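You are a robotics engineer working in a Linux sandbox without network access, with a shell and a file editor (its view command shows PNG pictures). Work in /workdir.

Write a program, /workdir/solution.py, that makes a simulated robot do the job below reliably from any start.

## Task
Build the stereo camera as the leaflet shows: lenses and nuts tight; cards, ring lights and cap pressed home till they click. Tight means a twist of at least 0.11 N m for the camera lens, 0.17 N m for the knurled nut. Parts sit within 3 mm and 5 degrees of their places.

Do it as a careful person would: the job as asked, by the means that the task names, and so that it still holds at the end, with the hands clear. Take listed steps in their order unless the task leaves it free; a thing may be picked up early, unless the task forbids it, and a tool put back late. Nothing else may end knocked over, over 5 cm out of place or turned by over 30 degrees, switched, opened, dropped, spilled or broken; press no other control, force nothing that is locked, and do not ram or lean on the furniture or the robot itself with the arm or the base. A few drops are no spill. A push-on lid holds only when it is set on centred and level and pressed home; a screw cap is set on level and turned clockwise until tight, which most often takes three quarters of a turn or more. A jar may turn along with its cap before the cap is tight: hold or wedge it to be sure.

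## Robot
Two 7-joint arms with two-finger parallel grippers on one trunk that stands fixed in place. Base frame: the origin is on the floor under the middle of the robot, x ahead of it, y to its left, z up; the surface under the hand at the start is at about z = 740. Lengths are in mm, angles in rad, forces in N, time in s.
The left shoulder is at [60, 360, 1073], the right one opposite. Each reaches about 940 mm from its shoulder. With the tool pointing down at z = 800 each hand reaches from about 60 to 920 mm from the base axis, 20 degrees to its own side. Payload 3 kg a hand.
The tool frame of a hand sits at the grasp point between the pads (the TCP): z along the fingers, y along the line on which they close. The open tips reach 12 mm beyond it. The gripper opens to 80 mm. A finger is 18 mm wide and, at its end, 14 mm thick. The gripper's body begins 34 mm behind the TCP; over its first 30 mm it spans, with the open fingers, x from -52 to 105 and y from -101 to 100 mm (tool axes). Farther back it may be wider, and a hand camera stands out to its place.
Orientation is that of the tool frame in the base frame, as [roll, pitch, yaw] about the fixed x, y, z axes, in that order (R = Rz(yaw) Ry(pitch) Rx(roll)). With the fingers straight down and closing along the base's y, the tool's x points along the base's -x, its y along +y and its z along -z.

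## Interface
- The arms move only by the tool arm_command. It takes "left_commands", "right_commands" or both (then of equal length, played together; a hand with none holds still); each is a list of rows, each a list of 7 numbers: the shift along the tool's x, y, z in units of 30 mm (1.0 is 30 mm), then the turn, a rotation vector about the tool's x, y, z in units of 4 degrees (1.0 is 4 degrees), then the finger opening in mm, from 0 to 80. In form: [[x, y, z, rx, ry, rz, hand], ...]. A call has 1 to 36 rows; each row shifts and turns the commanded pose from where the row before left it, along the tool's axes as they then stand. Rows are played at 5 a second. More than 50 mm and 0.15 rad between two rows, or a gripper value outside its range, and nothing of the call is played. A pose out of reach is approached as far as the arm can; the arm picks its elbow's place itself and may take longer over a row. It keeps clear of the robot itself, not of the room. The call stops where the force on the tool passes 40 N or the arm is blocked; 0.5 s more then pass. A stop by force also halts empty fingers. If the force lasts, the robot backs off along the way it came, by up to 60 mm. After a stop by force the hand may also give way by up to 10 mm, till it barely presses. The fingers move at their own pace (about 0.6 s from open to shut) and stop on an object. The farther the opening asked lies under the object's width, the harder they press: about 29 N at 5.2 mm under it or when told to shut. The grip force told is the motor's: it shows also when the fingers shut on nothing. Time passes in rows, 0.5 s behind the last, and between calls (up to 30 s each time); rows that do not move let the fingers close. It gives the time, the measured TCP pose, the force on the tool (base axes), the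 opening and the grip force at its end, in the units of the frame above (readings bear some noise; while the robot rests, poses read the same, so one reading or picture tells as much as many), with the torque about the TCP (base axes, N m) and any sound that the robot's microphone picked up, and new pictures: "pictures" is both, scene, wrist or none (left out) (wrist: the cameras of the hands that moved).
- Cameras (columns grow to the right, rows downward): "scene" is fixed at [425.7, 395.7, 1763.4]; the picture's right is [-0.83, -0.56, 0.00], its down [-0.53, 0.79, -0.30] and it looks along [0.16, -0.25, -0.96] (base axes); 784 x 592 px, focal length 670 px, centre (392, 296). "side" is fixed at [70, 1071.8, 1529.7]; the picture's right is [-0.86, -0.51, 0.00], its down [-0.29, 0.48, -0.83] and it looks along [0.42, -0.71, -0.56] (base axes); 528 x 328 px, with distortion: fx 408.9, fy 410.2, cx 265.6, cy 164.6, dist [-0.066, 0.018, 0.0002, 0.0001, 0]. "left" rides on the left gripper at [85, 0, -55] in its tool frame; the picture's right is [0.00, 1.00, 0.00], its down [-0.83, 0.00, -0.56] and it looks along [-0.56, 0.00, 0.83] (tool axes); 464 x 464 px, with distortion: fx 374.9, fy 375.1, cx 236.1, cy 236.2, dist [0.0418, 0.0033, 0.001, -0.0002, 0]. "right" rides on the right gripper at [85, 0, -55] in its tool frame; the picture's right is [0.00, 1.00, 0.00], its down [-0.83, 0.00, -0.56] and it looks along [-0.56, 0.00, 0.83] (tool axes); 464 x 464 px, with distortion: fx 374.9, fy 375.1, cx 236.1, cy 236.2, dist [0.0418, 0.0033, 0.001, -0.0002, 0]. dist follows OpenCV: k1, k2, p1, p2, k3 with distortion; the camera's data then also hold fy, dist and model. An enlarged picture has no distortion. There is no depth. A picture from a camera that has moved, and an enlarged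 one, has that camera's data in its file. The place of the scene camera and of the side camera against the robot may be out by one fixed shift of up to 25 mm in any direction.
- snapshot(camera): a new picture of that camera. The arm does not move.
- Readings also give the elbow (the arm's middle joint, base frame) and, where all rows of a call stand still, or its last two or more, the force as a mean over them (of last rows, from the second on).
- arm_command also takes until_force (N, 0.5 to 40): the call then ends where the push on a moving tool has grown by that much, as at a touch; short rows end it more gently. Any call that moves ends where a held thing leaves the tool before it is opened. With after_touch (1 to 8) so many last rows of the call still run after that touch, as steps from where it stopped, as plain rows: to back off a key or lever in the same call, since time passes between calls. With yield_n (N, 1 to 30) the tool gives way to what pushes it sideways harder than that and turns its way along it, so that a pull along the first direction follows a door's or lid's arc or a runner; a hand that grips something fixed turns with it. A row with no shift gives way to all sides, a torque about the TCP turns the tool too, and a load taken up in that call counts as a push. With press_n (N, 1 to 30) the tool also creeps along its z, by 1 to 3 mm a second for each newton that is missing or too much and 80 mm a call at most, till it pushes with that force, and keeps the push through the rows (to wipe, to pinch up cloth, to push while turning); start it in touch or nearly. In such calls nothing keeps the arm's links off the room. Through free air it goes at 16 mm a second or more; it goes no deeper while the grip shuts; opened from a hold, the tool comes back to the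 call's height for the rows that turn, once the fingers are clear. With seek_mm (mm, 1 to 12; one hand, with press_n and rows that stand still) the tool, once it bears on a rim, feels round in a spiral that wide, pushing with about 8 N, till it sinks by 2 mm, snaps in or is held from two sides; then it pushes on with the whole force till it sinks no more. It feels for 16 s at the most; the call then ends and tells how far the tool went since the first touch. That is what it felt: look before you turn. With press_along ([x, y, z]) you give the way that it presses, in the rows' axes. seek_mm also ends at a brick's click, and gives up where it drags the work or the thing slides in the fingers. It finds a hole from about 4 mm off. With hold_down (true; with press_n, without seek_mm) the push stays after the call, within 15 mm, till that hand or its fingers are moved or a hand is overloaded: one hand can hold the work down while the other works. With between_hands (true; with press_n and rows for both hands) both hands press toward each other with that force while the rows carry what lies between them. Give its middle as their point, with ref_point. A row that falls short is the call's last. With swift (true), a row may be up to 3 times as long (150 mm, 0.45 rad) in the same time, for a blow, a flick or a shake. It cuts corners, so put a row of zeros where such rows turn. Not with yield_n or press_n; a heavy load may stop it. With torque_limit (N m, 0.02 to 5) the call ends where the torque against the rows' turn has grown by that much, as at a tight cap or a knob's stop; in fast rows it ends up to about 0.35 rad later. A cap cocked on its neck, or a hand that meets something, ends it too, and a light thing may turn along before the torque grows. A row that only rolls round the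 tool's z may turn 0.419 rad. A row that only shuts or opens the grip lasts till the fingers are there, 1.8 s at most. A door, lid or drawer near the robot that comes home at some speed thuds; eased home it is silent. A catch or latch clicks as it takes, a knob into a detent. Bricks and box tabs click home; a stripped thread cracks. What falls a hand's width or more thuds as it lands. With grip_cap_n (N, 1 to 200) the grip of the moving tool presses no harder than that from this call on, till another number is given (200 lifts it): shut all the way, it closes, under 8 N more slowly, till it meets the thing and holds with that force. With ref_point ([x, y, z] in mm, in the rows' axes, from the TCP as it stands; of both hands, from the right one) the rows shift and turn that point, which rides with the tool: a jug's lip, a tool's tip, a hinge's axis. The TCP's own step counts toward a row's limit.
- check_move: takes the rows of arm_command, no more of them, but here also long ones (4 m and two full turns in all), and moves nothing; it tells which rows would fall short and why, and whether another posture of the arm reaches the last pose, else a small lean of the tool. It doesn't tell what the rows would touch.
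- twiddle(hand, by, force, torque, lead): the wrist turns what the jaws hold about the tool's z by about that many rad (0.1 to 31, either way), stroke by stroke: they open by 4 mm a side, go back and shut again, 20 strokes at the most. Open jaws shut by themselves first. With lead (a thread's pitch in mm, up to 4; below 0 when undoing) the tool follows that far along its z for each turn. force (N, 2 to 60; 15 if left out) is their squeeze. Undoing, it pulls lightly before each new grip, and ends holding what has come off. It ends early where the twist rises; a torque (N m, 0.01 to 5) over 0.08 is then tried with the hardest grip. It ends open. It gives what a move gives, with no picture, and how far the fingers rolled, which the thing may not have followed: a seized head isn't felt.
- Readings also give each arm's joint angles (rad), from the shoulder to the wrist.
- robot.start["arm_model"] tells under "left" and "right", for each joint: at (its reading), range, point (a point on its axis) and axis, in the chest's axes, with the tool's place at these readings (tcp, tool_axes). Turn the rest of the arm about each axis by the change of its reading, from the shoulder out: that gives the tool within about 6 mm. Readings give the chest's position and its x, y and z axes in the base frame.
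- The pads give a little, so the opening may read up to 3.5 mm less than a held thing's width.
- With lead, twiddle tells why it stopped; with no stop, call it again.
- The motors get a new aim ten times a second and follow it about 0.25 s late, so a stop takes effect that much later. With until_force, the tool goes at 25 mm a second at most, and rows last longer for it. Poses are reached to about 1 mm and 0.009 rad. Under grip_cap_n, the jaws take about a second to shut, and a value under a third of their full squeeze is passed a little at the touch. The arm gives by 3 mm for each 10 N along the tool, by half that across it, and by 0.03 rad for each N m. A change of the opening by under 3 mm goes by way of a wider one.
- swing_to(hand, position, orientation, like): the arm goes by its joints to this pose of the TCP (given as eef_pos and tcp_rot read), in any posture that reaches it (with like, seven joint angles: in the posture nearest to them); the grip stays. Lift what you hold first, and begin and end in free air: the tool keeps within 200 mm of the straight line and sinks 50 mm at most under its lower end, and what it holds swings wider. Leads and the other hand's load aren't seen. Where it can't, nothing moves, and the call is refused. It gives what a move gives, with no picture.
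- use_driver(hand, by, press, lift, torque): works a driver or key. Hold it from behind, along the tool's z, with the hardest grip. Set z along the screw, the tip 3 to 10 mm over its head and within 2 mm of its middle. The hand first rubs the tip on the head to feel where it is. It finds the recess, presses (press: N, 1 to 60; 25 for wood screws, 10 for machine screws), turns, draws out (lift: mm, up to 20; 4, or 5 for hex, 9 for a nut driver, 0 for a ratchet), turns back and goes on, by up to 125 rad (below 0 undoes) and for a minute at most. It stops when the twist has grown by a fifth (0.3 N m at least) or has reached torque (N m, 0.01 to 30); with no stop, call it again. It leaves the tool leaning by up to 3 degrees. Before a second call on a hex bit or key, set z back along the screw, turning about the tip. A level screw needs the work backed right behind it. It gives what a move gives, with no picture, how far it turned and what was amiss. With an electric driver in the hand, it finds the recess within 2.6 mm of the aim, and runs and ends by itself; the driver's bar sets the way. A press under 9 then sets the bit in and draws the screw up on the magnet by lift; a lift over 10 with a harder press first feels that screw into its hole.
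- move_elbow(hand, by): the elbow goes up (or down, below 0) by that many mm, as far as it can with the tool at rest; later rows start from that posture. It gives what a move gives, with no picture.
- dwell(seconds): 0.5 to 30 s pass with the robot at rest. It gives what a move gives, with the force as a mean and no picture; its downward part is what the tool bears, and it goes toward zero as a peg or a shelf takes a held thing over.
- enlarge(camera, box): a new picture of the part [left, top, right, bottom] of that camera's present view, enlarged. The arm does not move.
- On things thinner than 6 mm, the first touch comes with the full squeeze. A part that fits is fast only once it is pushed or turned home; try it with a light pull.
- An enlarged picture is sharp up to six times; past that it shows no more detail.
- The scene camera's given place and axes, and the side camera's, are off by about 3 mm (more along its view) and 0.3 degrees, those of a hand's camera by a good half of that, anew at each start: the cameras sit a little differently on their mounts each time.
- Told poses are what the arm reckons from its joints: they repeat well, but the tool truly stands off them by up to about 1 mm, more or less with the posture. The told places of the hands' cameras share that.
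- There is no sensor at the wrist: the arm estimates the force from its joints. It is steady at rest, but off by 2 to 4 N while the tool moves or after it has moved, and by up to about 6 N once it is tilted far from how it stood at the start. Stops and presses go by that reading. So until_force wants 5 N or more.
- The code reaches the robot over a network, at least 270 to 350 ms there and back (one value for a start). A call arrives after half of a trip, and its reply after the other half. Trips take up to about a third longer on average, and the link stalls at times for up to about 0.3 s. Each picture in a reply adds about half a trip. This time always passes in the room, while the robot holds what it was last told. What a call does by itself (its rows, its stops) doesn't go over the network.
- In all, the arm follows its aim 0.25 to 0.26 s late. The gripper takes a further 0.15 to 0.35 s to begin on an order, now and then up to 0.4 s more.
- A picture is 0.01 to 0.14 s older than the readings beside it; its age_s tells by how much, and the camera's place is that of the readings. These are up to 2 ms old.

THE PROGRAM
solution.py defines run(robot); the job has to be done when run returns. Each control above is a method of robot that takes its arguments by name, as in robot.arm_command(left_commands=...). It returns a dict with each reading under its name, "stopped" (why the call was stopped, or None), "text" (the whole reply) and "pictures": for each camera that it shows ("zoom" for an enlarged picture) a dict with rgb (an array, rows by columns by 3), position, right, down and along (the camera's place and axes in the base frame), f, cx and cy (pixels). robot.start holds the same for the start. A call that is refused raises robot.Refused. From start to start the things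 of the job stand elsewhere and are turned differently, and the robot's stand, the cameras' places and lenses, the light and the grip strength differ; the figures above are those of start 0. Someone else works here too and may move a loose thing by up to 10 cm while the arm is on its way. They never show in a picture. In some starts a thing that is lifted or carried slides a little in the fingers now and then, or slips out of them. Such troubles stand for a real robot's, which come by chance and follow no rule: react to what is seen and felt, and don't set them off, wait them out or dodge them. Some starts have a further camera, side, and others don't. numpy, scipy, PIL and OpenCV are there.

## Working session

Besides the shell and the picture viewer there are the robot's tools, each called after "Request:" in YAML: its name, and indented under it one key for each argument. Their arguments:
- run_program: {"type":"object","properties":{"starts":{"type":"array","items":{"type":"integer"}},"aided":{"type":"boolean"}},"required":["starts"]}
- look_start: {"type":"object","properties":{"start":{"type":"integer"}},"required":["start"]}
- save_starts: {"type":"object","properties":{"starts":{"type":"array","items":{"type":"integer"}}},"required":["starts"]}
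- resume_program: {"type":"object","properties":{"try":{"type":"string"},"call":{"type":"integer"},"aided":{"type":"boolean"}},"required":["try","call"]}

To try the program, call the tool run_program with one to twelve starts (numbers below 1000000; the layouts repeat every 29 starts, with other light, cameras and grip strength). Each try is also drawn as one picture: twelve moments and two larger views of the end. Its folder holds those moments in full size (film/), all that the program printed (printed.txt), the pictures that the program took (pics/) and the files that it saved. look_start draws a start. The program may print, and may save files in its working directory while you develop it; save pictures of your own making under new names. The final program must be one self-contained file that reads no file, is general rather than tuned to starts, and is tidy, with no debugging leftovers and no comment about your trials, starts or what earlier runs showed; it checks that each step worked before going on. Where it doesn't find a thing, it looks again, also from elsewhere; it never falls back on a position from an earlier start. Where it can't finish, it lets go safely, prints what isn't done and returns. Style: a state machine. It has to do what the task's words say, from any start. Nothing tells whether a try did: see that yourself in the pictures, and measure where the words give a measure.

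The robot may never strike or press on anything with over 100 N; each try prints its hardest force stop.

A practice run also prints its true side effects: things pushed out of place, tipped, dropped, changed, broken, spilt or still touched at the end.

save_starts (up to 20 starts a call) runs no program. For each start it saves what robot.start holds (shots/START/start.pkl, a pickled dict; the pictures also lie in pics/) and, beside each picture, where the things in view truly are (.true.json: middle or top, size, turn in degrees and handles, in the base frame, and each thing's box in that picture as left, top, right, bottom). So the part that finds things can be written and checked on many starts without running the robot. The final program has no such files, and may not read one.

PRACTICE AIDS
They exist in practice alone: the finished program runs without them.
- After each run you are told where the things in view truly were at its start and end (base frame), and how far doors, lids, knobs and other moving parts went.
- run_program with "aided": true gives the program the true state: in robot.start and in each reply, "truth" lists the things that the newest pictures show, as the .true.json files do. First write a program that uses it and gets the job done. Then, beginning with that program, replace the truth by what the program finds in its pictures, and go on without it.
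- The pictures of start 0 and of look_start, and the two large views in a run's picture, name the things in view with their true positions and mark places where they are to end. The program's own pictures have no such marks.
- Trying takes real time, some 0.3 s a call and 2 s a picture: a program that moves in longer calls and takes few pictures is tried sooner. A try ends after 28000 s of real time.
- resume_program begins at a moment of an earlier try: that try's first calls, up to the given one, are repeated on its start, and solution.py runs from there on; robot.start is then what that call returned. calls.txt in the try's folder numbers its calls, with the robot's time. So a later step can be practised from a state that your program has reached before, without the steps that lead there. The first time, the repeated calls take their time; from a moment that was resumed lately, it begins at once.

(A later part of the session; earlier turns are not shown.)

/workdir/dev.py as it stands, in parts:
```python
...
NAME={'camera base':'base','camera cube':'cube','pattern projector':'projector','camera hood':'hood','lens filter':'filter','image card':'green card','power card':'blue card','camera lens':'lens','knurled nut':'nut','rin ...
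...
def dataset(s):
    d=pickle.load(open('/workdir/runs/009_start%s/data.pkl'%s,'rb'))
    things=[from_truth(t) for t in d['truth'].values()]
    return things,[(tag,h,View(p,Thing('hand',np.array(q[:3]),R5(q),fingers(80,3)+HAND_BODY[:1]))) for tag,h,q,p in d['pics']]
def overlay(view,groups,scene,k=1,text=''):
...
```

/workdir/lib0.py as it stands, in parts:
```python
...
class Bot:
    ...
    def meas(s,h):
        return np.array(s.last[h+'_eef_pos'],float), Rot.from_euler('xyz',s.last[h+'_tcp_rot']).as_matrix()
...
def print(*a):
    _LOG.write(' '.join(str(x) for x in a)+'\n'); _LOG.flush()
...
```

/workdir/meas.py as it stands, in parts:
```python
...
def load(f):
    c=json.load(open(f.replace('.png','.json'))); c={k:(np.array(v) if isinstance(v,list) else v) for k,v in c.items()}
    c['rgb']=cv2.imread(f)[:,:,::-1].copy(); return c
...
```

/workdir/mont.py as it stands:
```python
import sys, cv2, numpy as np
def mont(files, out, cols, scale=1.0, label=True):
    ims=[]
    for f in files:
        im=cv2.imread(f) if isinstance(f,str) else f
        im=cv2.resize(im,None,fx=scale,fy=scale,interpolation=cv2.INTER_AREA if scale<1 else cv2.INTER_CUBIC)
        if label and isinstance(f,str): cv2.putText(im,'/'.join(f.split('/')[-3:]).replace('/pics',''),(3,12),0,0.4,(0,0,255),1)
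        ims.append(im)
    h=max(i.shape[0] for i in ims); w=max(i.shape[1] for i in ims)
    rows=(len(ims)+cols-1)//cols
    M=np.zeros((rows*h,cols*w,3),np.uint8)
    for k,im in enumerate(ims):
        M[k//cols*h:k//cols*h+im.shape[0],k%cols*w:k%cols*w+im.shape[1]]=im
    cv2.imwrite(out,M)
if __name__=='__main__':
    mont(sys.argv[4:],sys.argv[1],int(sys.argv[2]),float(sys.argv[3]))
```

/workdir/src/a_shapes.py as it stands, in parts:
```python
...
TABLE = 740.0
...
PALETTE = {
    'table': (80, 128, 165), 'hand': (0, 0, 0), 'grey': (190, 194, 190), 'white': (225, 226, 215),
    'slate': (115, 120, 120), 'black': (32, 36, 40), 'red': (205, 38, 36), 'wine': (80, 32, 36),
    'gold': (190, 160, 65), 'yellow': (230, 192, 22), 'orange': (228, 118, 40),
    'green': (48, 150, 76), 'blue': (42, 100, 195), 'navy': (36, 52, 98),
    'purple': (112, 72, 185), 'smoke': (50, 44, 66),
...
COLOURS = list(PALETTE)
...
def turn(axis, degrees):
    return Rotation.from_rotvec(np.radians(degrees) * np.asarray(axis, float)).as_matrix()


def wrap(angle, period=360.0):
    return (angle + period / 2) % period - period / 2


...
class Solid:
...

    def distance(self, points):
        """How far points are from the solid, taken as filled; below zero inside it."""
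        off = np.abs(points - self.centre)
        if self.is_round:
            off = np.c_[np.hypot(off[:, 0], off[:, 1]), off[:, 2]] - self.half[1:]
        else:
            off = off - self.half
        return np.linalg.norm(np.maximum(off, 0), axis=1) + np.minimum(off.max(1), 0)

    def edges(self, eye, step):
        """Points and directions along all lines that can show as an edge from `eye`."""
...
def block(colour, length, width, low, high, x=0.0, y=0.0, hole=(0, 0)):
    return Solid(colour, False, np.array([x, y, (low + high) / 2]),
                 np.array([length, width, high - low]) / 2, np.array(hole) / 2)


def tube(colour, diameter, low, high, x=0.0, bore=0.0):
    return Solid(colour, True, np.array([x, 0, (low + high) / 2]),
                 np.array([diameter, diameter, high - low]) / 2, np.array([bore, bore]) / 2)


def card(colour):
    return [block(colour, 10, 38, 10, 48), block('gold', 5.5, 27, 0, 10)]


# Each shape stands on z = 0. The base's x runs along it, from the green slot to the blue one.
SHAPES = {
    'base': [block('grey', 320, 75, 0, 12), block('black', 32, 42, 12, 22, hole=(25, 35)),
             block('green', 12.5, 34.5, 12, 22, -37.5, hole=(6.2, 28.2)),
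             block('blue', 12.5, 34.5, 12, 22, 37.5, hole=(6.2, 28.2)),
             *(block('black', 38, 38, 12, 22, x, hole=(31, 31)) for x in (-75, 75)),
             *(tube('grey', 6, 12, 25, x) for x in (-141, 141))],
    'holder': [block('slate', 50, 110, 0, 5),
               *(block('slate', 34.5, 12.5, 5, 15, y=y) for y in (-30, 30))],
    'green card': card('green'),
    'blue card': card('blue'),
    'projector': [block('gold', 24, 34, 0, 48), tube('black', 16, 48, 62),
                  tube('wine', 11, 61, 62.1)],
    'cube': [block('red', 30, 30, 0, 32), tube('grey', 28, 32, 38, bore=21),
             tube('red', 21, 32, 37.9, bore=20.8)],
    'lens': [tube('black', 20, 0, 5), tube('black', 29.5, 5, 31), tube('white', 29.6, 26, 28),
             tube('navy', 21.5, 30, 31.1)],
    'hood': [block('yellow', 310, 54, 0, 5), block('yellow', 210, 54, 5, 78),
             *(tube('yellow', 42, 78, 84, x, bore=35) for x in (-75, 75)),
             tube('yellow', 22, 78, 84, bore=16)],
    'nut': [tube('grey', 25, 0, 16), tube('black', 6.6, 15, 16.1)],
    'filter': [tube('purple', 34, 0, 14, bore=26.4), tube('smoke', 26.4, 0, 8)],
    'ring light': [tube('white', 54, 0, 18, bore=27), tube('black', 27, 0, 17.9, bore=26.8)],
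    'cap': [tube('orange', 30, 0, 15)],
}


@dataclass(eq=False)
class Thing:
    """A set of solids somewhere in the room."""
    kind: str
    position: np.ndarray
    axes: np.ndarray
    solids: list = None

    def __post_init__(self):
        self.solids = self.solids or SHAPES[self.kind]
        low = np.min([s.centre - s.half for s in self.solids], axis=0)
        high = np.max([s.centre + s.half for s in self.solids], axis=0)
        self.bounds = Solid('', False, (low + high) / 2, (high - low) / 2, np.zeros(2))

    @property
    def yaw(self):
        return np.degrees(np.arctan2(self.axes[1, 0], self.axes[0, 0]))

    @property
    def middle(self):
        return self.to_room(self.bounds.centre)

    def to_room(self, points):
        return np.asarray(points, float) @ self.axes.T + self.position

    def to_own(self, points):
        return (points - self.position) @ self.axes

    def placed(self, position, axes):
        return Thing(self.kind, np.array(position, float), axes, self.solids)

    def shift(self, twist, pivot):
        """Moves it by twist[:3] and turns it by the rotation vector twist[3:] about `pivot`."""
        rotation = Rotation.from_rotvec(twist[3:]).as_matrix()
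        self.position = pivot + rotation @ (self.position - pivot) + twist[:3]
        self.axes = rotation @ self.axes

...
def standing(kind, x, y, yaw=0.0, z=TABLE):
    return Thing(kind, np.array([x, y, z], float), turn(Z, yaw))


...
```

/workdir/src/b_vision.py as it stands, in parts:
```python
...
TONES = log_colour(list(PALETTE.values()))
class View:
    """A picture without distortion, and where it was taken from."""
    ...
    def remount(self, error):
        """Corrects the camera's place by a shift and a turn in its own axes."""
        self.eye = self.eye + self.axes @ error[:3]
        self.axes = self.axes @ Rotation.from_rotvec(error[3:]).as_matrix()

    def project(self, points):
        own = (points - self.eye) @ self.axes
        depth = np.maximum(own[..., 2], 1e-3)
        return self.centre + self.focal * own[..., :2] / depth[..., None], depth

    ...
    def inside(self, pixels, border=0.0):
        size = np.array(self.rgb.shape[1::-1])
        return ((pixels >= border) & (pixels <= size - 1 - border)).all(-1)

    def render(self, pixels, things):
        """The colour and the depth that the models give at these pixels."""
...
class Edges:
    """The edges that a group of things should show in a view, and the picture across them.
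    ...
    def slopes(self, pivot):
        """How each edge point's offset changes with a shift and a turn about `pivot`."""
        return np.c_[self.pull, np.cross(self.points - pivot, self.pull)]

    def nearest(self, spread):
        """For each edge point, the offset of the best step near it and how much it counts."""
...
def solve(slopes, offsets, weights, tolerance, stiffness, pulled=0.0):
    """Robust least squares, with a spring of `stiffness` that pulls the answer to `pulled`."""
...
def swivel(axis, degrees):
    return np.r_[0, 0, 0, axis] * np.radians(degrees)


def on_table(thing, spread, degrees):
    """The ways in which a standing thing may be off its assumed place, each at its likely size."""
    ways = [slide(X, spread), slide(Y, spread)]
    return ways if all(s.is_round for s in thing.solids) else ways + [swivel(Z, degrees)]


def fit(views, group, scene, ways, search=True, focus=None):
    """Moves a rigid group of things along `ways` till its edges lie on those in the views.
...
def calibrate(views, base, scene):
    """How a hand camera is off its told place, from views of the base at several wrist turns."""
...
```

View /workdir/v/m.png

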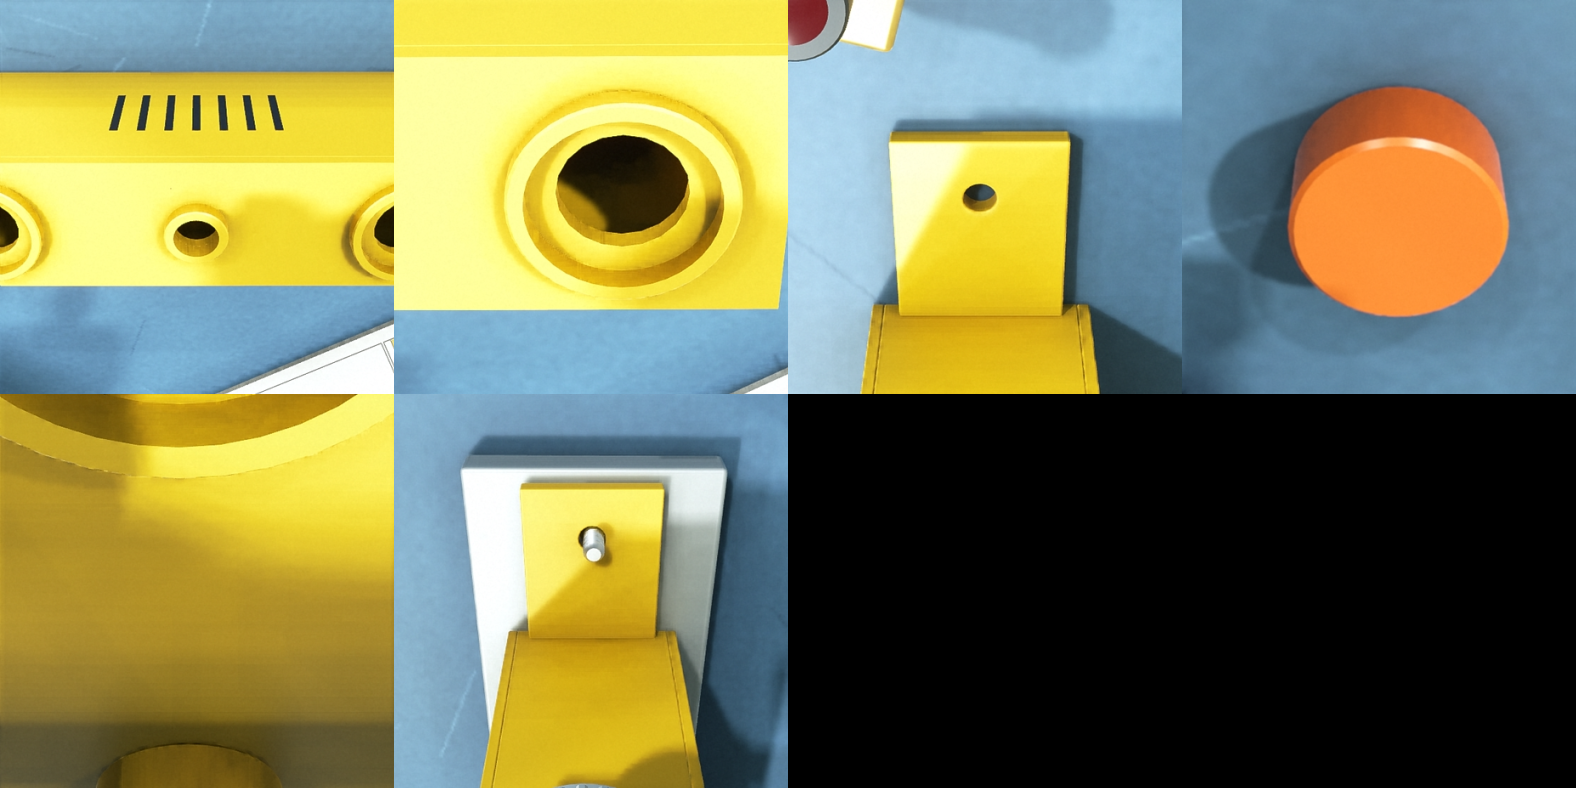

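```bash
cd /workdir && cat > t2.py <<'EOF'
from dev import *
import meas
def hood(w=54,L=210,fw=42,ft=5,top=78,roof=4,d=24,dm=13,co=42,cb=35,cm=20):
    return [block('yellow',310,fw,0,ft),block('yellow',L,w,0,top-roof,hole=(L-6,w-6)),block('black',L-6,w-6,ft,top-roof-.1),
      block('yellow',90,w,top-roof,top,hole=(dm,dm)),tube('yellow',cm,top-roof,84,bore=dm),
      *(s for x in (-75,75) for s in (block('yellow',L-150,w,top-roof,top,x,hole=(d,d)),tube('yellow',co,top-roof,top,x,bore=d),tube('yellow',co,top,84,x,bore=cb)))]
def base(w=75,t=12,h=22,po=38,pi=31,mo=32,mv=42,mi=25,miv=35,so=12.5,sv=34.5,hs=22,ch=1):
    def pocket(x,a,b,c,d): return [block('black',a,b,t,h-ch,x,hole=(c,d)),block('black',a,b,h-ch,h,x,hole=(c+2*ch,d+2*ch))]
    return [block('grey',320,w,0,t),*pocket(0,mo,mv,mi,miv),*pocket(-75,po,po,pi,pi),*pocket(75,po,po,pi,pi),block('green',so,sv,t,hs,-37.5),block('blue',so,sv,t,hs,37.5),*(tube('grey',6,12,25,x) for x in (-141,141))]
M={'base':base,'hood':hood,
 'projector':lambda a=24,b=34,h=45,d=16,g=11,top=62,z0=0:[block('gold',a,b,z0,h),tube('black',d,h,top),tube('wine',g,top-1,top+.1)],
 'cube':lambda a=29.6,h=31,d=28,b=21,top=38,z0=0:[block('red',a,a,z0,h),tube('grey',d,h,top,bore=b),tube('red',b,h,top-.1,bore=b-.2)],
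 'nut':lambda d=25,z=3,top=16,b=6.6:[tube('grey',16,0,z),tube('grey',d,z,top),tube('black',b,15,top+.1)],
 'lens':lambda d=29.5,z=5,top=31,a=26,b=28,g=21.5:[tube('grey',20,0,z),tube('black',d,z,top),tube('white',d+.1,a,b),tube('navy',g,top-1,top+.1)],
 'filter':lambda d=34,b=26.4,top=14:[tube('purple',d,0,top,bore=b),tube('smoke',b,0,top-.1)],
 'ring light':lambda d=54,b=27,top=18:[tube('white',d,0,top,bore=b),tube('black',b,top-1,top-.1)],
 'cap':lambda d=30,top=15:[tube('orange',d,0,top)],
 'green card':lambda a=10,b=38,z=10,top=48:[block('green',a,b,z,top),block('gold',5.5,27,0,z)]}
import inspect
def optimise(kind,items,freeze=()):
    f=M[kind]; P={k:float(v.default) for k,v in inspect.signature(f).parameters.items()}
    def cost(P):
        sol=f(**P); tot=0
        for v,t in items:
            c=Thing(kind,t.position,t.axes,sol); e=Edges(v,[c],[],2.5)
            if len(e.points)<8: continue
            o,w=e.nearest(1.0); S=e.slopes(c.middle)@np.array(on_table(c,1,1)).T
            st=solve(S,o,w,.5,np.full(S.shape[1],.01)); r=o-S@st
            tot+=(w/(1+(r/.4)**2)).mean()
        return tot/len(items)
    best=cost(P); b0=best
    for d in (.8,.4,.4,.2):
        for k in P:
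            if k in freeze: continue
            for sg in (1,-1):
                while True:
                    Q=dict(P); Q[k]+=sg*d; c=cost(Q)
                    if c>best+.0015: best,P=c,Q
                    else: break
    print(kind,len(items),round(b0,2),round(best,2),{k:round(v,1) for k,v in P.items()},flush=True); SHAPES[kind]=f(**P)
SHAPES['base']=base()
for rnd in range(2):
    items={k:[] for k in M}
    for s in (1,2,3,4,6,8,11,16):
        T,P=dataset(s); b0=[t for t in T if t.kind=='base'][0]
        for h in ('left','right'):
            V=[v for tag,hh,v in P if tag=='cal' and hh==h]
            if not V: continue
            b=b0.placed(b0.position,b0.axes); m,sc,mis=calibrate(V,b,[]); items['base']+=[(v,b) for v in V[::2]]
            if rnd: print(s,h,m[:3].round(1),np.degrees(m[3:]).round(2),round(sc,2),round(mis,2))
            for tag,hh,v in P:
                if hh!=h or tag=='cal': continue
                v.remount(m)
                kind='hood' if tag=='survey' else NAME[tag]
                if kind not in M: continue
                t=min([t for t in T if t.kind==kind],key=lambda t:np.linalg.norm(t.position[:2]-v.hand.position[:2]))
                c=Thing(kind,t.position,t.axes,M[kind]()); sc,n=fit([v],[c],[],on_table(c,2,1))
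                if sc>.3 and n>(200 if kind=='hood' else 30): items[kind].append((v,c))
    if rnd==0: optimise('base',items['base'][:14],('t',))
for f in ('004_start0/pics/032','004_start0/pics/035','004_start0/pics/037'):
    v=View(meas.load('runs/%s_zoom.png'%f)); c=Thing('hood',np.array([774,221,740.]),turn(Z,-113),hood()); fit([v],[c],[],on_table(c,2,1)); items['hood']+=[(v,c)]*2
for k in M:
    if k!='base': optimise(k,items[k])
mont([overlay(v,[Thing('hood',c.position,c.axes)],[]) for v,c in items['hood'][-6::2]+items['hood'][:1]],'v/m.png',4,.85)
EOF
timeout 560 python3 t2.py
```

```text
base 14 0.7 0.75 {'w': 74.6, 't': 12.0, 'h': 22.0, 'po': 37.8, 'pi': 31.0, 'mo': 31.8, 'mv': 42.0, 'mi': 25.0, 'miv': 35.0, 'so': 10.9, 'sv': 34.5, 'hs': 22.0, 'ch': 0.2}
1 left [ 0.1 -1.8 -0.2] [ 0.1 -0.  -0. ] 0.84 0.23
2 left [0.1 0.3 2.7] [ 0.01 -0.02 -0.01] 0.84 0.25
3 left [ 0.7 -0.8 -0. ] [0.01 0.03 0.01] 0.79 0.25
3 right [-0.4  0.1  0.2] [-0.08  0.    0.01] 0.84 0.19
4 left [ 0.  -0.8 -0.5] [ 0.02 -0.03 -0.02] 0.83 0.23
4 right [-0.   1.8  0.9] [-0.1   0.06  0.04] 0.85 0.19
6 left [ 1.5 -0.9  0. ] [ 0.01  0.04 -0.01] 0.78 0.28
8 left [0.6 0.  3. ] [-0.05 -0.03 -0.03] 0.8 0.2
8 right [-0.8  1.1  0.5] [-0.   -0.06 -0.02] 0.73 0.28
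11 left [ 1.7  1.3 -0.8] [-0.02 -0.02 -0.05] 0.83 0.23
16 left [ 0.6 -0.2  2.9] [ 0.07 -0.01 -0.02] 0.84 0.22
hood 15 0.41 0.46 {'w': 54.0, 'L': 210.0, 'fw': 40.4, 'ft': 5.0, 'top': 78.2, 'roof': 4.0, 'd': 23.2, 'dm': 13.0, 'co': 42.0, 'cb': 35.0, 'cm': 20.0}
projector 6 0.69 0.94 {'a': 22.6, 'b': 34.0, 'h': 44.8, 'd': 17.6, 'g': 12.2, 'top': 61.2, 'z0': -1.2}
cube 7 0.8 0.87 {'a': 29.6, 'h': 30.6, 'd': 28.0, 'b': 21.0, 'top': 37.2, 'z0': -0.4}
nut 8 0.7 0.84 {'d': 24.4, 'z': 3.6, 'top': 16.2, 'b': 6.4}
lens 5 0.61 0.84 {'d': 29.5, 'z': 6.2, 'top': 32.2, 'a': 25.6, 'b': 28.0, 'g': 21.7}
filter 5 0.84 0.92 {'d': 33.0, 'b': 26.6, 'top': 14.6}
ring light 4 0.75 0.86 {'d': 54.0, 'b': 27.6, 'top': 17.8}
cap 2 0.67 0.88 {'d': 29.4, 'top': 14.8}
green card 8 0.89 0.94 {'a': 10.0, 'b': 37.2, 'z': 10.0, 'top': 48.0}
```

```bash
cd /workdir && python3 - <<'EOF'
s=open('src/a_shapes.py').read()
a=s.index("def card(colour):"); b=s.index("@dataclass(eq=False)\nclass Thing")
s=s[:a]+'''def card(colour):
    return [block(colour, 10, 37.5, 10, 48), block('gold', 5.5, 27, 0, 10)]


def window(x, length, bore, collar):
    """A stretch of the hood's roof with a round hole in it."""
    return [block('yellow', length, 54, 74, 78, x, hole=(bore, bore)),
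            tube('yellow', collar, 74, 78, x, bore)]


# Each shape stands on z = 0. The base's x runs along it, from the green slot to the blue one.
SHAPES = {
    'base': [block('grey', 320, 74.6, 0, 12), block('black', 31.8, 42, 12, 22, hole=(25, 35)),
             block('green', 11.4, 34.5, 12, 22, -37.5), block('blue', 11.4, 34.5, 12, 22, 37.5),
             *(block('black', 37.8, 37.8, 12, 22, x, hole=(31, 31)) for x in (-75, 75)),
             *(tube('grey', 6, 12, 24.5, x) for x in (-141, 141))],
    'holder': [block('slate', 110, 50, 0, 5),
               *(block('slate', 12.5, 34.5, 5, 15, x) for x in (-30, 30))],
    'green card': card('green'),
    'blue card': card('blue'),
    'projector': [block('gold', 23.4, 33.8, 0, 45.6), tube('black', 17.6, 45.6, 61.8),
                  tube('wine', 12, 61, 61.9)],
    'cube': [block('red', 29.6, 29.6, 0, 31), tube('grey', 28, 31, 37.6, bore=21),
             tube('red', 21, 31, 37.5, bore=20.8)],
    'lens': [tube('grey', 20, 0, 5.2), tube('black', 29.5, 5.2, 31.2),
             tube('white', 29.6, 24.8, 27.2), tube('navy', 21.6, 30, 31.3)],
    'hood': [block('yellow', 310, 41, 0, 5), block('yellow', 210, 54, 0, 74, hole=(204, 48)),
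             block('black', 204, 48, 5, 70), *window(0, 90, 13, 20), tube('yellow', 20, 78, 84, 0, 13),
             *window(-75, 60, 23.5, 42), tube('yellow', 42, 78, 84, -75, 35),
             *window(75, 60, 23.5, 42), tube('yellow', 42, 78, 84, 75, 35)],
    'nut': [tube('grey', 16, 0, 3.3), tube('grey', 24.5, 3.3, 16), tube('black', 6.5, 15, 16.1)],
    'filter': [tube('purple', 33.3, 0, 14.2, bore=26.5), tube('smoke', 26.5, 0.1, 14.1)],
    'ring light': [tube('white', 54, 0, 17.8, bore=27.4), tube('black', 27.4, 17, 17.7)],
    'cap': [tube('orange', 29.6, 0, 14.9)],
}


'''+s[b:]
s=s.replace('''    def to_room(self, points):''','''    @property
    def looks_round(self):
        """Whether a turn about the vertical leaves it as it is."""
        return all(s.is_round for s in self.solids) and abs(self.axes[2, 2]) > 0.9

    def to_room(self, points):''')
s=s.replace('''    def distance(self, points):
        own = self.to_own(points)''','''    def outline(self, step=6.0):
        return self.to_room(np.vstack([s.edges(X * 1e3, step)[0] for s in self.solids]))

    def distance(self, points):
        own = self.to_own(points)''')
open('src/a_shapes.py','w').write(s)
s=open('src/b_vision.py').read()
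s=s.replace("return ways if all(s.is_round for s in thing.solids) else ways + [swivel(Z, degrees)]","return ways if thing.looks_round else ways + [swivel(Z, degrees)]")
open('src/b_vision.py','w').write(s)
EOF
cat > src/c_survey.py <<'EOF'


# ---------------------------------------------------------------------------------------------
# Finding things on the table
# ---------------------------------------------------------------------------------------------

CELL = 4.0
GRID = np.dstack(np.meshgrid(np.arange(340, 1100, CELL), np.arange(-680, 840, CELL), indexing='ij'))
HUES = ('table', 'grey', 'red', 'orange', 'gold', 'yellow', 'green', 'blue', 'purple')
MARKS = {
    'base': ('grey', 'black', 'green', 'blue'), 'hood': ('yellow', 'gold'), 'ring light': ('grey',),
    'green card': ('green',), 'blue card': ('blue',), 'projector': ('gold', 'yellow', 'black'),
    'cube': ('red',), 'filter': ('purple',), 'cap': ('orange',), 'nut': ('grey',), 'lens': ('black',),
}
SYMMETRY = {'base': 360, 'hood': 180, 'green card': 180, 'blue card': 180, 'projector': 180, 'cube': 90}


def sort_colours(view):
    """Labels each pixel with a colour, taking the table's blue as the measure of the light."""
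    tones = view.tones
    bluish = (tones[..., 2] - tones[..., 0] > 0.3) & (tones[..., 1] - tones[..., 0] > 0.15)
    if bluish.mean() > 0.05:
        tones = tones - np.median(tones[bluish], axis=0) + TONES[0]
    hues = np.array([COLOURS.index(name) for name in HUES])
    chroma, known = np.diff(tones, axis=2), np.diff(TONES[hues], axis=1)
    labels = hues[np.stack([((chroma - k) ** 2).sum(2) for k in known]).argmin(0)]
    dark = tones.mean(2) < TONES[0].mean() - 0.7
    labels[dark & (chroma[..., 0] < 0.32) & (np.abs(chroma[..., 1]) < 0.5)
           & (chroma[..., 0] > -0.3)] = COLOURS.index('black')
    return labels


class Survey:
    """Wide views of the table, and the search for things in them."""

    def __init__(self):
        self.views, self.labels = [], []

    def add(self, view):
        labels = sort_colours(view)
        rows, columns = labels.shape
        coarse = np.dstack(np.meshgrid(np.arange(2, columns, 4), np.arange(2, rows, 4)))
        hidden = view.render(coarse.reshape(-1, 2), [])[0] == COLOURS.index('hand')
        hidden = cv2.dilate(hidden.reshape(coarse.shape[:2]).astype(np.uint8), np.ones((3, 3)))
        labels[cv2.resize(hidden, (columns, rows), interpolation=cv2.INTER_NEAREST) > 0] = -1
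        self.views.append(view)
        self.labels.append(labels)

    def share(self, colours, z):
        """For each cell of the grid at height z, the share of views that show these colours."""
        marked, seen = np.zeros((2, *GRID.shape[:2]), np.float32)
        for view, labels in zip(self.views, self.labels):
            pixels = view.project(np.dstack([GRID, np.full(GRID.shape[:2], z)]))[0]
            masks = np.dstack([np.isin(labels, [COLOURS.index(c) for c in colours]), labels >= 0])
            flat = cv2.remap(cv2.blur(masks.astype(np.float32), (3, 3)),
                             pixels.clip(-9, 9999).astype(np.float32), None, cv2.INTER_LINEAR)
            marked, seen = marked + flat[..., 0], seen + flat[..., 1]
        return marked / np.maximum(seen, 0.5)

    def bare_table(self):
        return self.share(('table',), TABLE) > 0.15

    def spots(self, model, count):
        """The likeliest places and turns for a thing, judged by its colours alone."""
        share = self.share(MARKS[model.kind], model.middle[2])
        length, width = np.ptp(model.outline(), axis=0)[:2] / 2
        is_long = length > 100
        if not is_long:
            length = width = (length + width) / 2 + 1
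        size = int((length + 20) / CELL)
        cells = np.dstack(np.meshgrid(*[np.arange(-size, size + 1) * CELL] * 2, indexing='ij'))
        yaws, answers = np.arange(0, 180, 5) if is_long else [0], []
        for yaw in yaws:
            own = np.abs(cells @ turn(Z, yaw)[:2, :2])
            off = (own - [length, width]).max(2) if is_long else np.linalg.norm(own, axis=2) - length
            core, rim = off < 0, (off > 5) & (off < 20)
            kernel = core / core.sum() - 0.9 * rim / rim.sum()
            answers.append(cv2.filter2D(share, -1, kernel.astype(np.float32)))
        best, which = np.max(answers, axis=0), np.argmax(answers, axis=0)
        for _ in range(count):
            cell = np.unravel_index(best.argmax(), best.shape)
            if best[cell] < 0.1:
                return
            yield GRID[cell], yaws[which[cell]] if is_long else None
            best[np.linalg.norm(GRID - GRID[cell], axis=2) < 22] = 0

    def best_view(self, thing, scene):
        """The view that shows the thing most fully and largest."""
        def merit(view):
            points = thing.outline(10.0)
            pixels, depth = view.project(points)
            others = [other for other in scene if other is not thing]
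            free = view.inside(pixels, 6) & (view.render(pixels, others)[1] > depth - 15)
            return free.mean() ** 4 * view.focal / np.linalg.norm(thing.middle - view.eye)
        return max(self.views, key=merit)

    def colour_match(self, view, thing, scene):
        """How well the picture shows table around the thing and none on it."""
        labels = self.labels[self.views.index(view)]
        corners = view.project(thing.outline())[0]
        low, high = corners.min(0) - 3, corners.max(0) + 3
        pixels = np.dstack(np.meshgrid(*np.linspace(low, high, 30).T)).reshape(-1, 2)
        pixels = pixels[view.inside(pixels)]
        others = [other for other in scene if other is not thing]
        (colour, depth), behind = view.render(pixels, [thing] + others), view.render(pixels, others)
        seen = labels[tuple(np.rint(pixels[:, ::-1]).astype(int).T)]
        marks = [COLOURS.index(c) for c in MARKS[thing.kind]]
        main = COLOURS.index(max(thing.solids, key=lambda s: s.half.prod()).colour)
        on = (depth < behind[1]) & (colour == main) & (seen >= 0)
        return np.isin(seen[on], marks).mean() if on.sum() > 10 else 0.0

    def confirm(self, thing, scene, spread, degrees):
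        """Fits a thing in its best view and tells how sure it is that it is there."""
        view = self.best_view(thing, scene)
        score, count = fit([view], [thing], scene, on_table(thing, spread, degrees))
        enough = min(1.0, count / (150 if thing.bounds.half[0] > 100 else 20))
        return enough * score * min(1.0, self.colour_match(view, thing, scene) / 0.6)

    def find(self, model, wanted, scene):
        """Up to `wanted` new things that rest as `model` does, each with how sure it is."""
        found = []
        for place, yaw in self.spots(model, wanted + 4 + sum(t.kind == model.kind for t in scene)):
            if any(t.kind != 'holder' and t.distance(np.array([[*place, t.middle[2]]]))[0] < 4
                   for t in scene):
                continue
            period = SYMMETRY.get(model.kind, 360) if model.axes[2, 2] > 0.9 else 360
            if yaw is not None:
                yaws, spread, degrees = np.arange(yaw, yaw + period, 180), 9, 2.5
            else:
                yaws, spread, degrees = [0] if model.looks_round else range(0, period, 30), 6, 8
            tries = []
            for angle in yaws:
                thing = model.placed(model.position + [*(place - model.middle[:2]), 0], model.axes)
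                thing.shift(swivel(Z, angle), thing.middle)
                tries.append((self.confirm(thing, scene, spread, degrees), thing))
            sure, thing = max(tries, key=lambda item: item[0])
            if all(np.linalg.norm(thing.middle - other.middle) > 20 for _, other in found):
                found.append((sure, thing))
            if sum(sure > 0.8 for sure, _ in found) >= wanted:
                break
        return sorted(found, key=lambda item: -item[0])[:wanted]

    def leaflet(self):
        """The leaflet's foot as a thing: x points away from the robot and it leans back that way."""
        paper = self.share(('grey',), TABLE) > 0.6
        table = self.share(('table',), TABLE) > 0.6
        wide = cv2.blur(paper.astype(np.float32), (15, 15)) > 0.5
        foot = np.roll(table, 2, 0) & paper & np.roll(wide, -7, 0) & (GRID[..., 0] > 820)
        points = GRID[foot]
        best = (0, None)
        for yaw in np.arange(-30, 30.1, 1.0):
            own = points @ turn(Z, yaw)[:2, :2]
            for x in np.unique(np.round(own[:, 0] / CELL) * CELL):
                along = own[np.abs(own[:, 0] - x) < 5, 1]
                if len(along) > best[0]:
                    best = (len(along), (yaw, x, along.min(), along.max()))
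        if best[0] < 15:
            return None
        yaw, x, low, high = best[1]
        width = max(high - low, 2 * LEAFLET_WIDTH - (high - low))
        centre = turn(Z, yaw) @ [x - 2, (low + high) / 2, TABLE]
        return Thing('leaflet', centre, turn(Z, yaw), [block('white', 1, width, 0, 1)])


LEAFLET_WIDTH = 400.0
EOF
cat > t3.py <<'EOF'
from dev import *
COUNT={'base':1,'hood':1,'green card':1,'blue card':1,'ring light':2,'projector':1,'cube':2,'filter':2,'cap':1,'nut':2,'lens':2}
ims=[]
for s in (1,2,3,4,6,8,11,16):
    T,P=dataset(s); t0=time.time()
    S=Survey()
    for tag,h,v in P:
        if tag=='survey': S.add(v)
    scene=[]; out=[]
    for k,n in COUNT.items():
        for sure,t in S.find(standing(k,0,0,0,745 if 'card' in k else 740),n+(s==3),scene):
            u=min([u for u in T if u.kind==k],key=lambda u:np.linalg.norm(u.position-t.position)); e=np.linalg.norm(u.position-t.position)
            dy=wrap(t.yaw-u.yaw,SYMMETRY.get(k,.001))
            out.append('%s %.2f'%(k[:4],sure)+(' e%.0f'%e if e>3.5 else '')+(' y%.0f'%dy if abs(dy)>3 else ''))
            if sure>.5: scene.append(t)
    L=S.leaflet()
    print(s,round(time.time()-t0,1),len(scene),'; '.join(out),'| leaf',L and (L.position.round(),round(L.yaw),L.bounds.half[1]*2))
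    if s in(3,8,11): ims+=[np.array(list(PALETTE.values()),np.uint8)[:,::-1][l] for l in S.labels]
mont(ims,'v/m.png',4,.8)
EOF
python3 t3.py
```

```text
1 3.1 11 base 0.82; hood 0.53; gree 0.72; blue 0.97; ring 1.00; ring 0.97; proj 0.25 e814; cube 0.45; filt 0.95; filt 0.83; cap 0.92; nut 0.89; nut 0.85; lens 0.26; lens 0.12 e251 | leaf (array([933., 221., 740.]), 16, np.float64(411.5310154430783))
2 3.4 11 base 0.93; hood 0.69; gree 0.71 y3; blue 0.98; ring 1.00; ring 0.98; proj 0.43; cube 0.15; filt 0.94; filt 0.92; cap 1.00; nut 0.93; nut 0.93; lens 0.08 e122; lens 0.00 e95 | leaf (array([925., 160., 740.]), 2, np.float64(416.30497598718387))
3 4.7 11 base 0.81; base 0.44 e30; hood 0.49; hood 0.23 e45; gree 0.71; gree 0.18 e26; blue 0.95; blue 0.01 e596 y25; ring 1.00; ring 0.99; ring 0.19 e497; proj 0.27 e354 y-89; proj 0.22 e494 y-10; cube 0.68 y3; cube 0.50; filt 0.82; filt 0.80; cap 1.00; nut 0.88 e5; nut 0.88; nut 0.14 e715; lens 0.27 e135; lens 0.21 e156; lens 0.08 e187 | leaf (array([927., 118., 740.]), 6, np.float64(414.3422732755053))
4 3.3 12 base 0.94; hood 0.66; gree 0.74 y3; blue 0.96; ring 1.00; ring 0.92; proj 0.66; cube 0.44 y4; filt 0.96; filt 0.95; cap 1.00; nut 0.95; nut 0.86; lens 0.13 e208; lens 0.07 e313 | leaf (array([985.,  66., 740.]), -4, np.float64(413.2285958668596))
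6 3.4 11 base 0.95; hood 0.59 e5; gree 0.82; blue 0.98; ring 0.98 e5; ring 0.84 e5; proj 0.23 e335 y-56; cube 0.18; filt 0.92; filt 0.86 e4; cap 0.88; nut 1.00; nut 0.98; lens 0.15 e360; lens 0.13 e135 | leaf (array([923., 100., 740.]), -4, np.float64(417.218852067899))
8 4.1 9 base 0.73; hood 0.41; gree 0.61; blue 0.94 y4; ring 0.80; ring 0.55 e4; proj 0.28 e390 y-53; cube 0.19; filt 0.53; filt 0.01; cap 0.59; nut 0.91; nut 0.89; lens 0.17 e363; lens 0.11 e281 | leaf (array([918., -75., 740.]), -15, np.float64(406.595380776387))
11 3.4 11 base 0.94; hood 0.68; gree 0.76; blue 0.97; ring 0.83; ring 0.65; proj 0.48 y8; cube 0.44 y4; cube 0.17; filt 0.77; filt 0.71; cap 0.93; nut 0.96; nut 0.82; lens 0.14; lens 0.09 e325 | leaf (array([1017.,    4.,  740.]), -4, np.float64(672.032775671766))
16 3.3 10 base 0.89; hood 0.38 e7; gree 0.84; blue 0.74 e14; ring 0.77; ring 0.71; proj 0.31 e348 y69; cube 0.32; cube 0.31; filt 0.91; filt 0.66; cap 0.93; nut 0.86; nut 0.83; lens 0.03 e182; lens 0.02 e344 | leaf None
```

View /workdir/v/m.png

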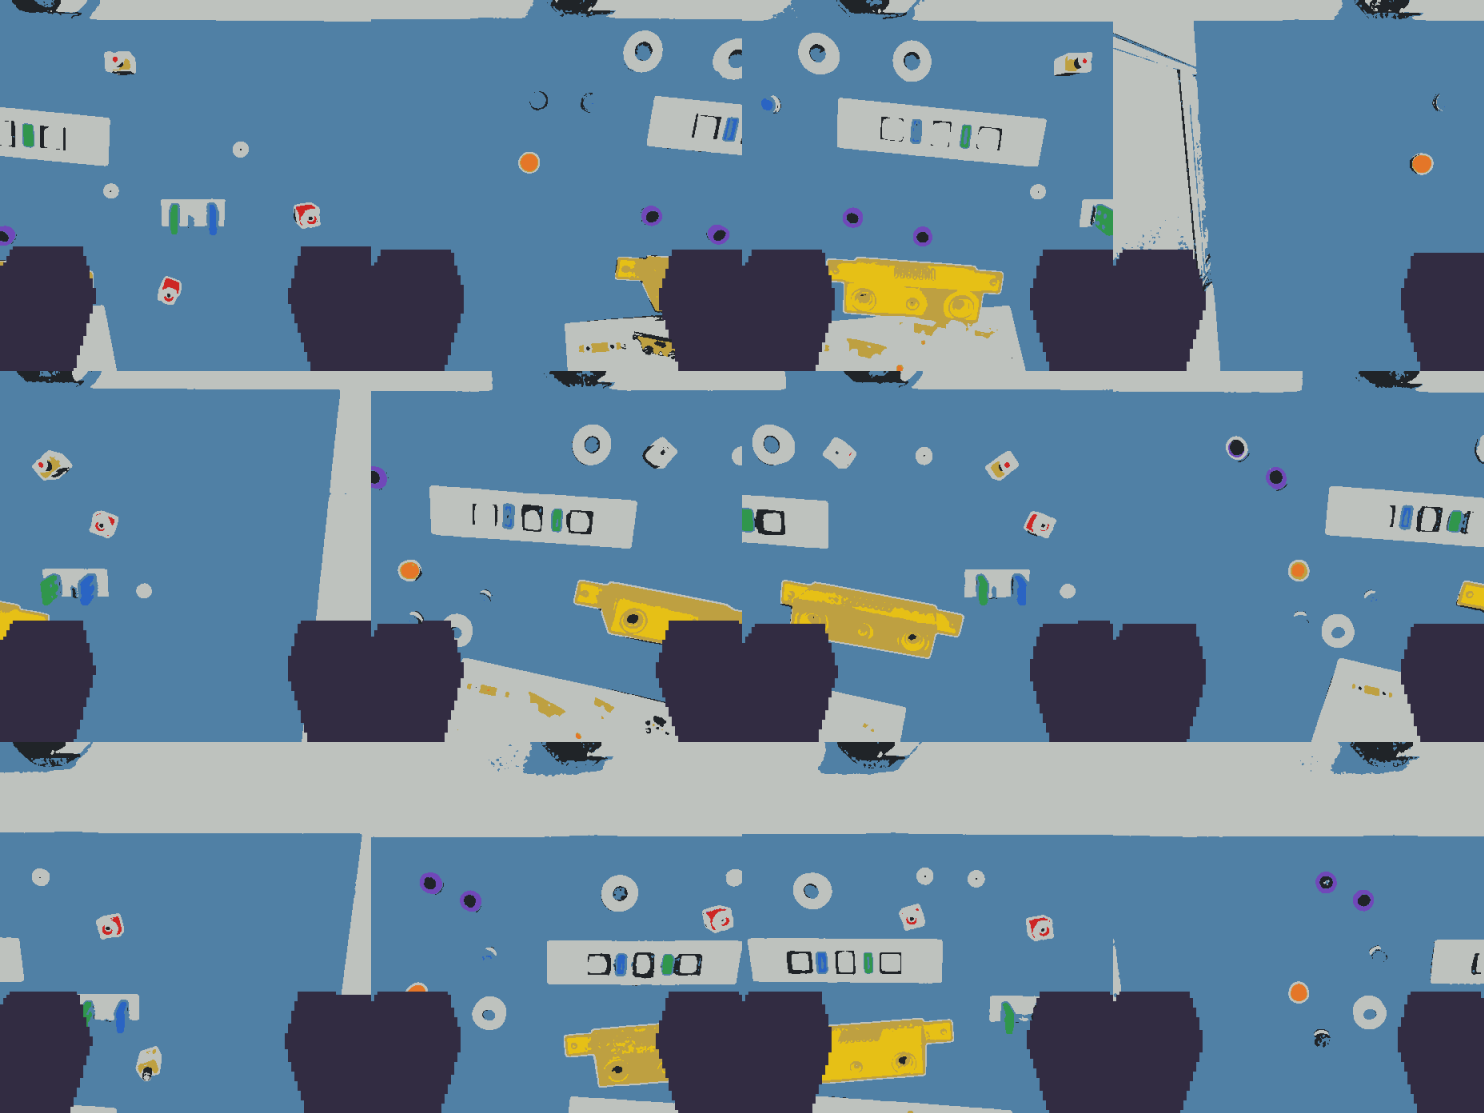

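```bash
cd /workdir; ls; ls src runs | head -60
```

```text
collect1.py
dev.py
exp2.py
exp3.py
exp_common.py
leaf.py
lib0.py
lib1.py
meas.py
mont.py
pics
runs
short.sh
shots
solution.py
src
start0
t1.py
t2.py
t3.py
tab.py
v
viewdata.py
viewsurvey.py
runs:
002_start0
003_start4
004_start0
005_start0
006_start0
007_start0
008_start0
009_start1
009_start11
009_start16
009_start2
009_start3
009_start4
009_start6
009_start8
011_start0
011_start116
011_start145
011_start29
011_start58
011_start87
012_start0
012_start116
012_start145
012_start29
012_start58
012_start87
013_start0
013_start116
013_start145
013_start29
013_start58
013_start87

src:
a_shapes.py
b_vision.py
c_survey.py
```

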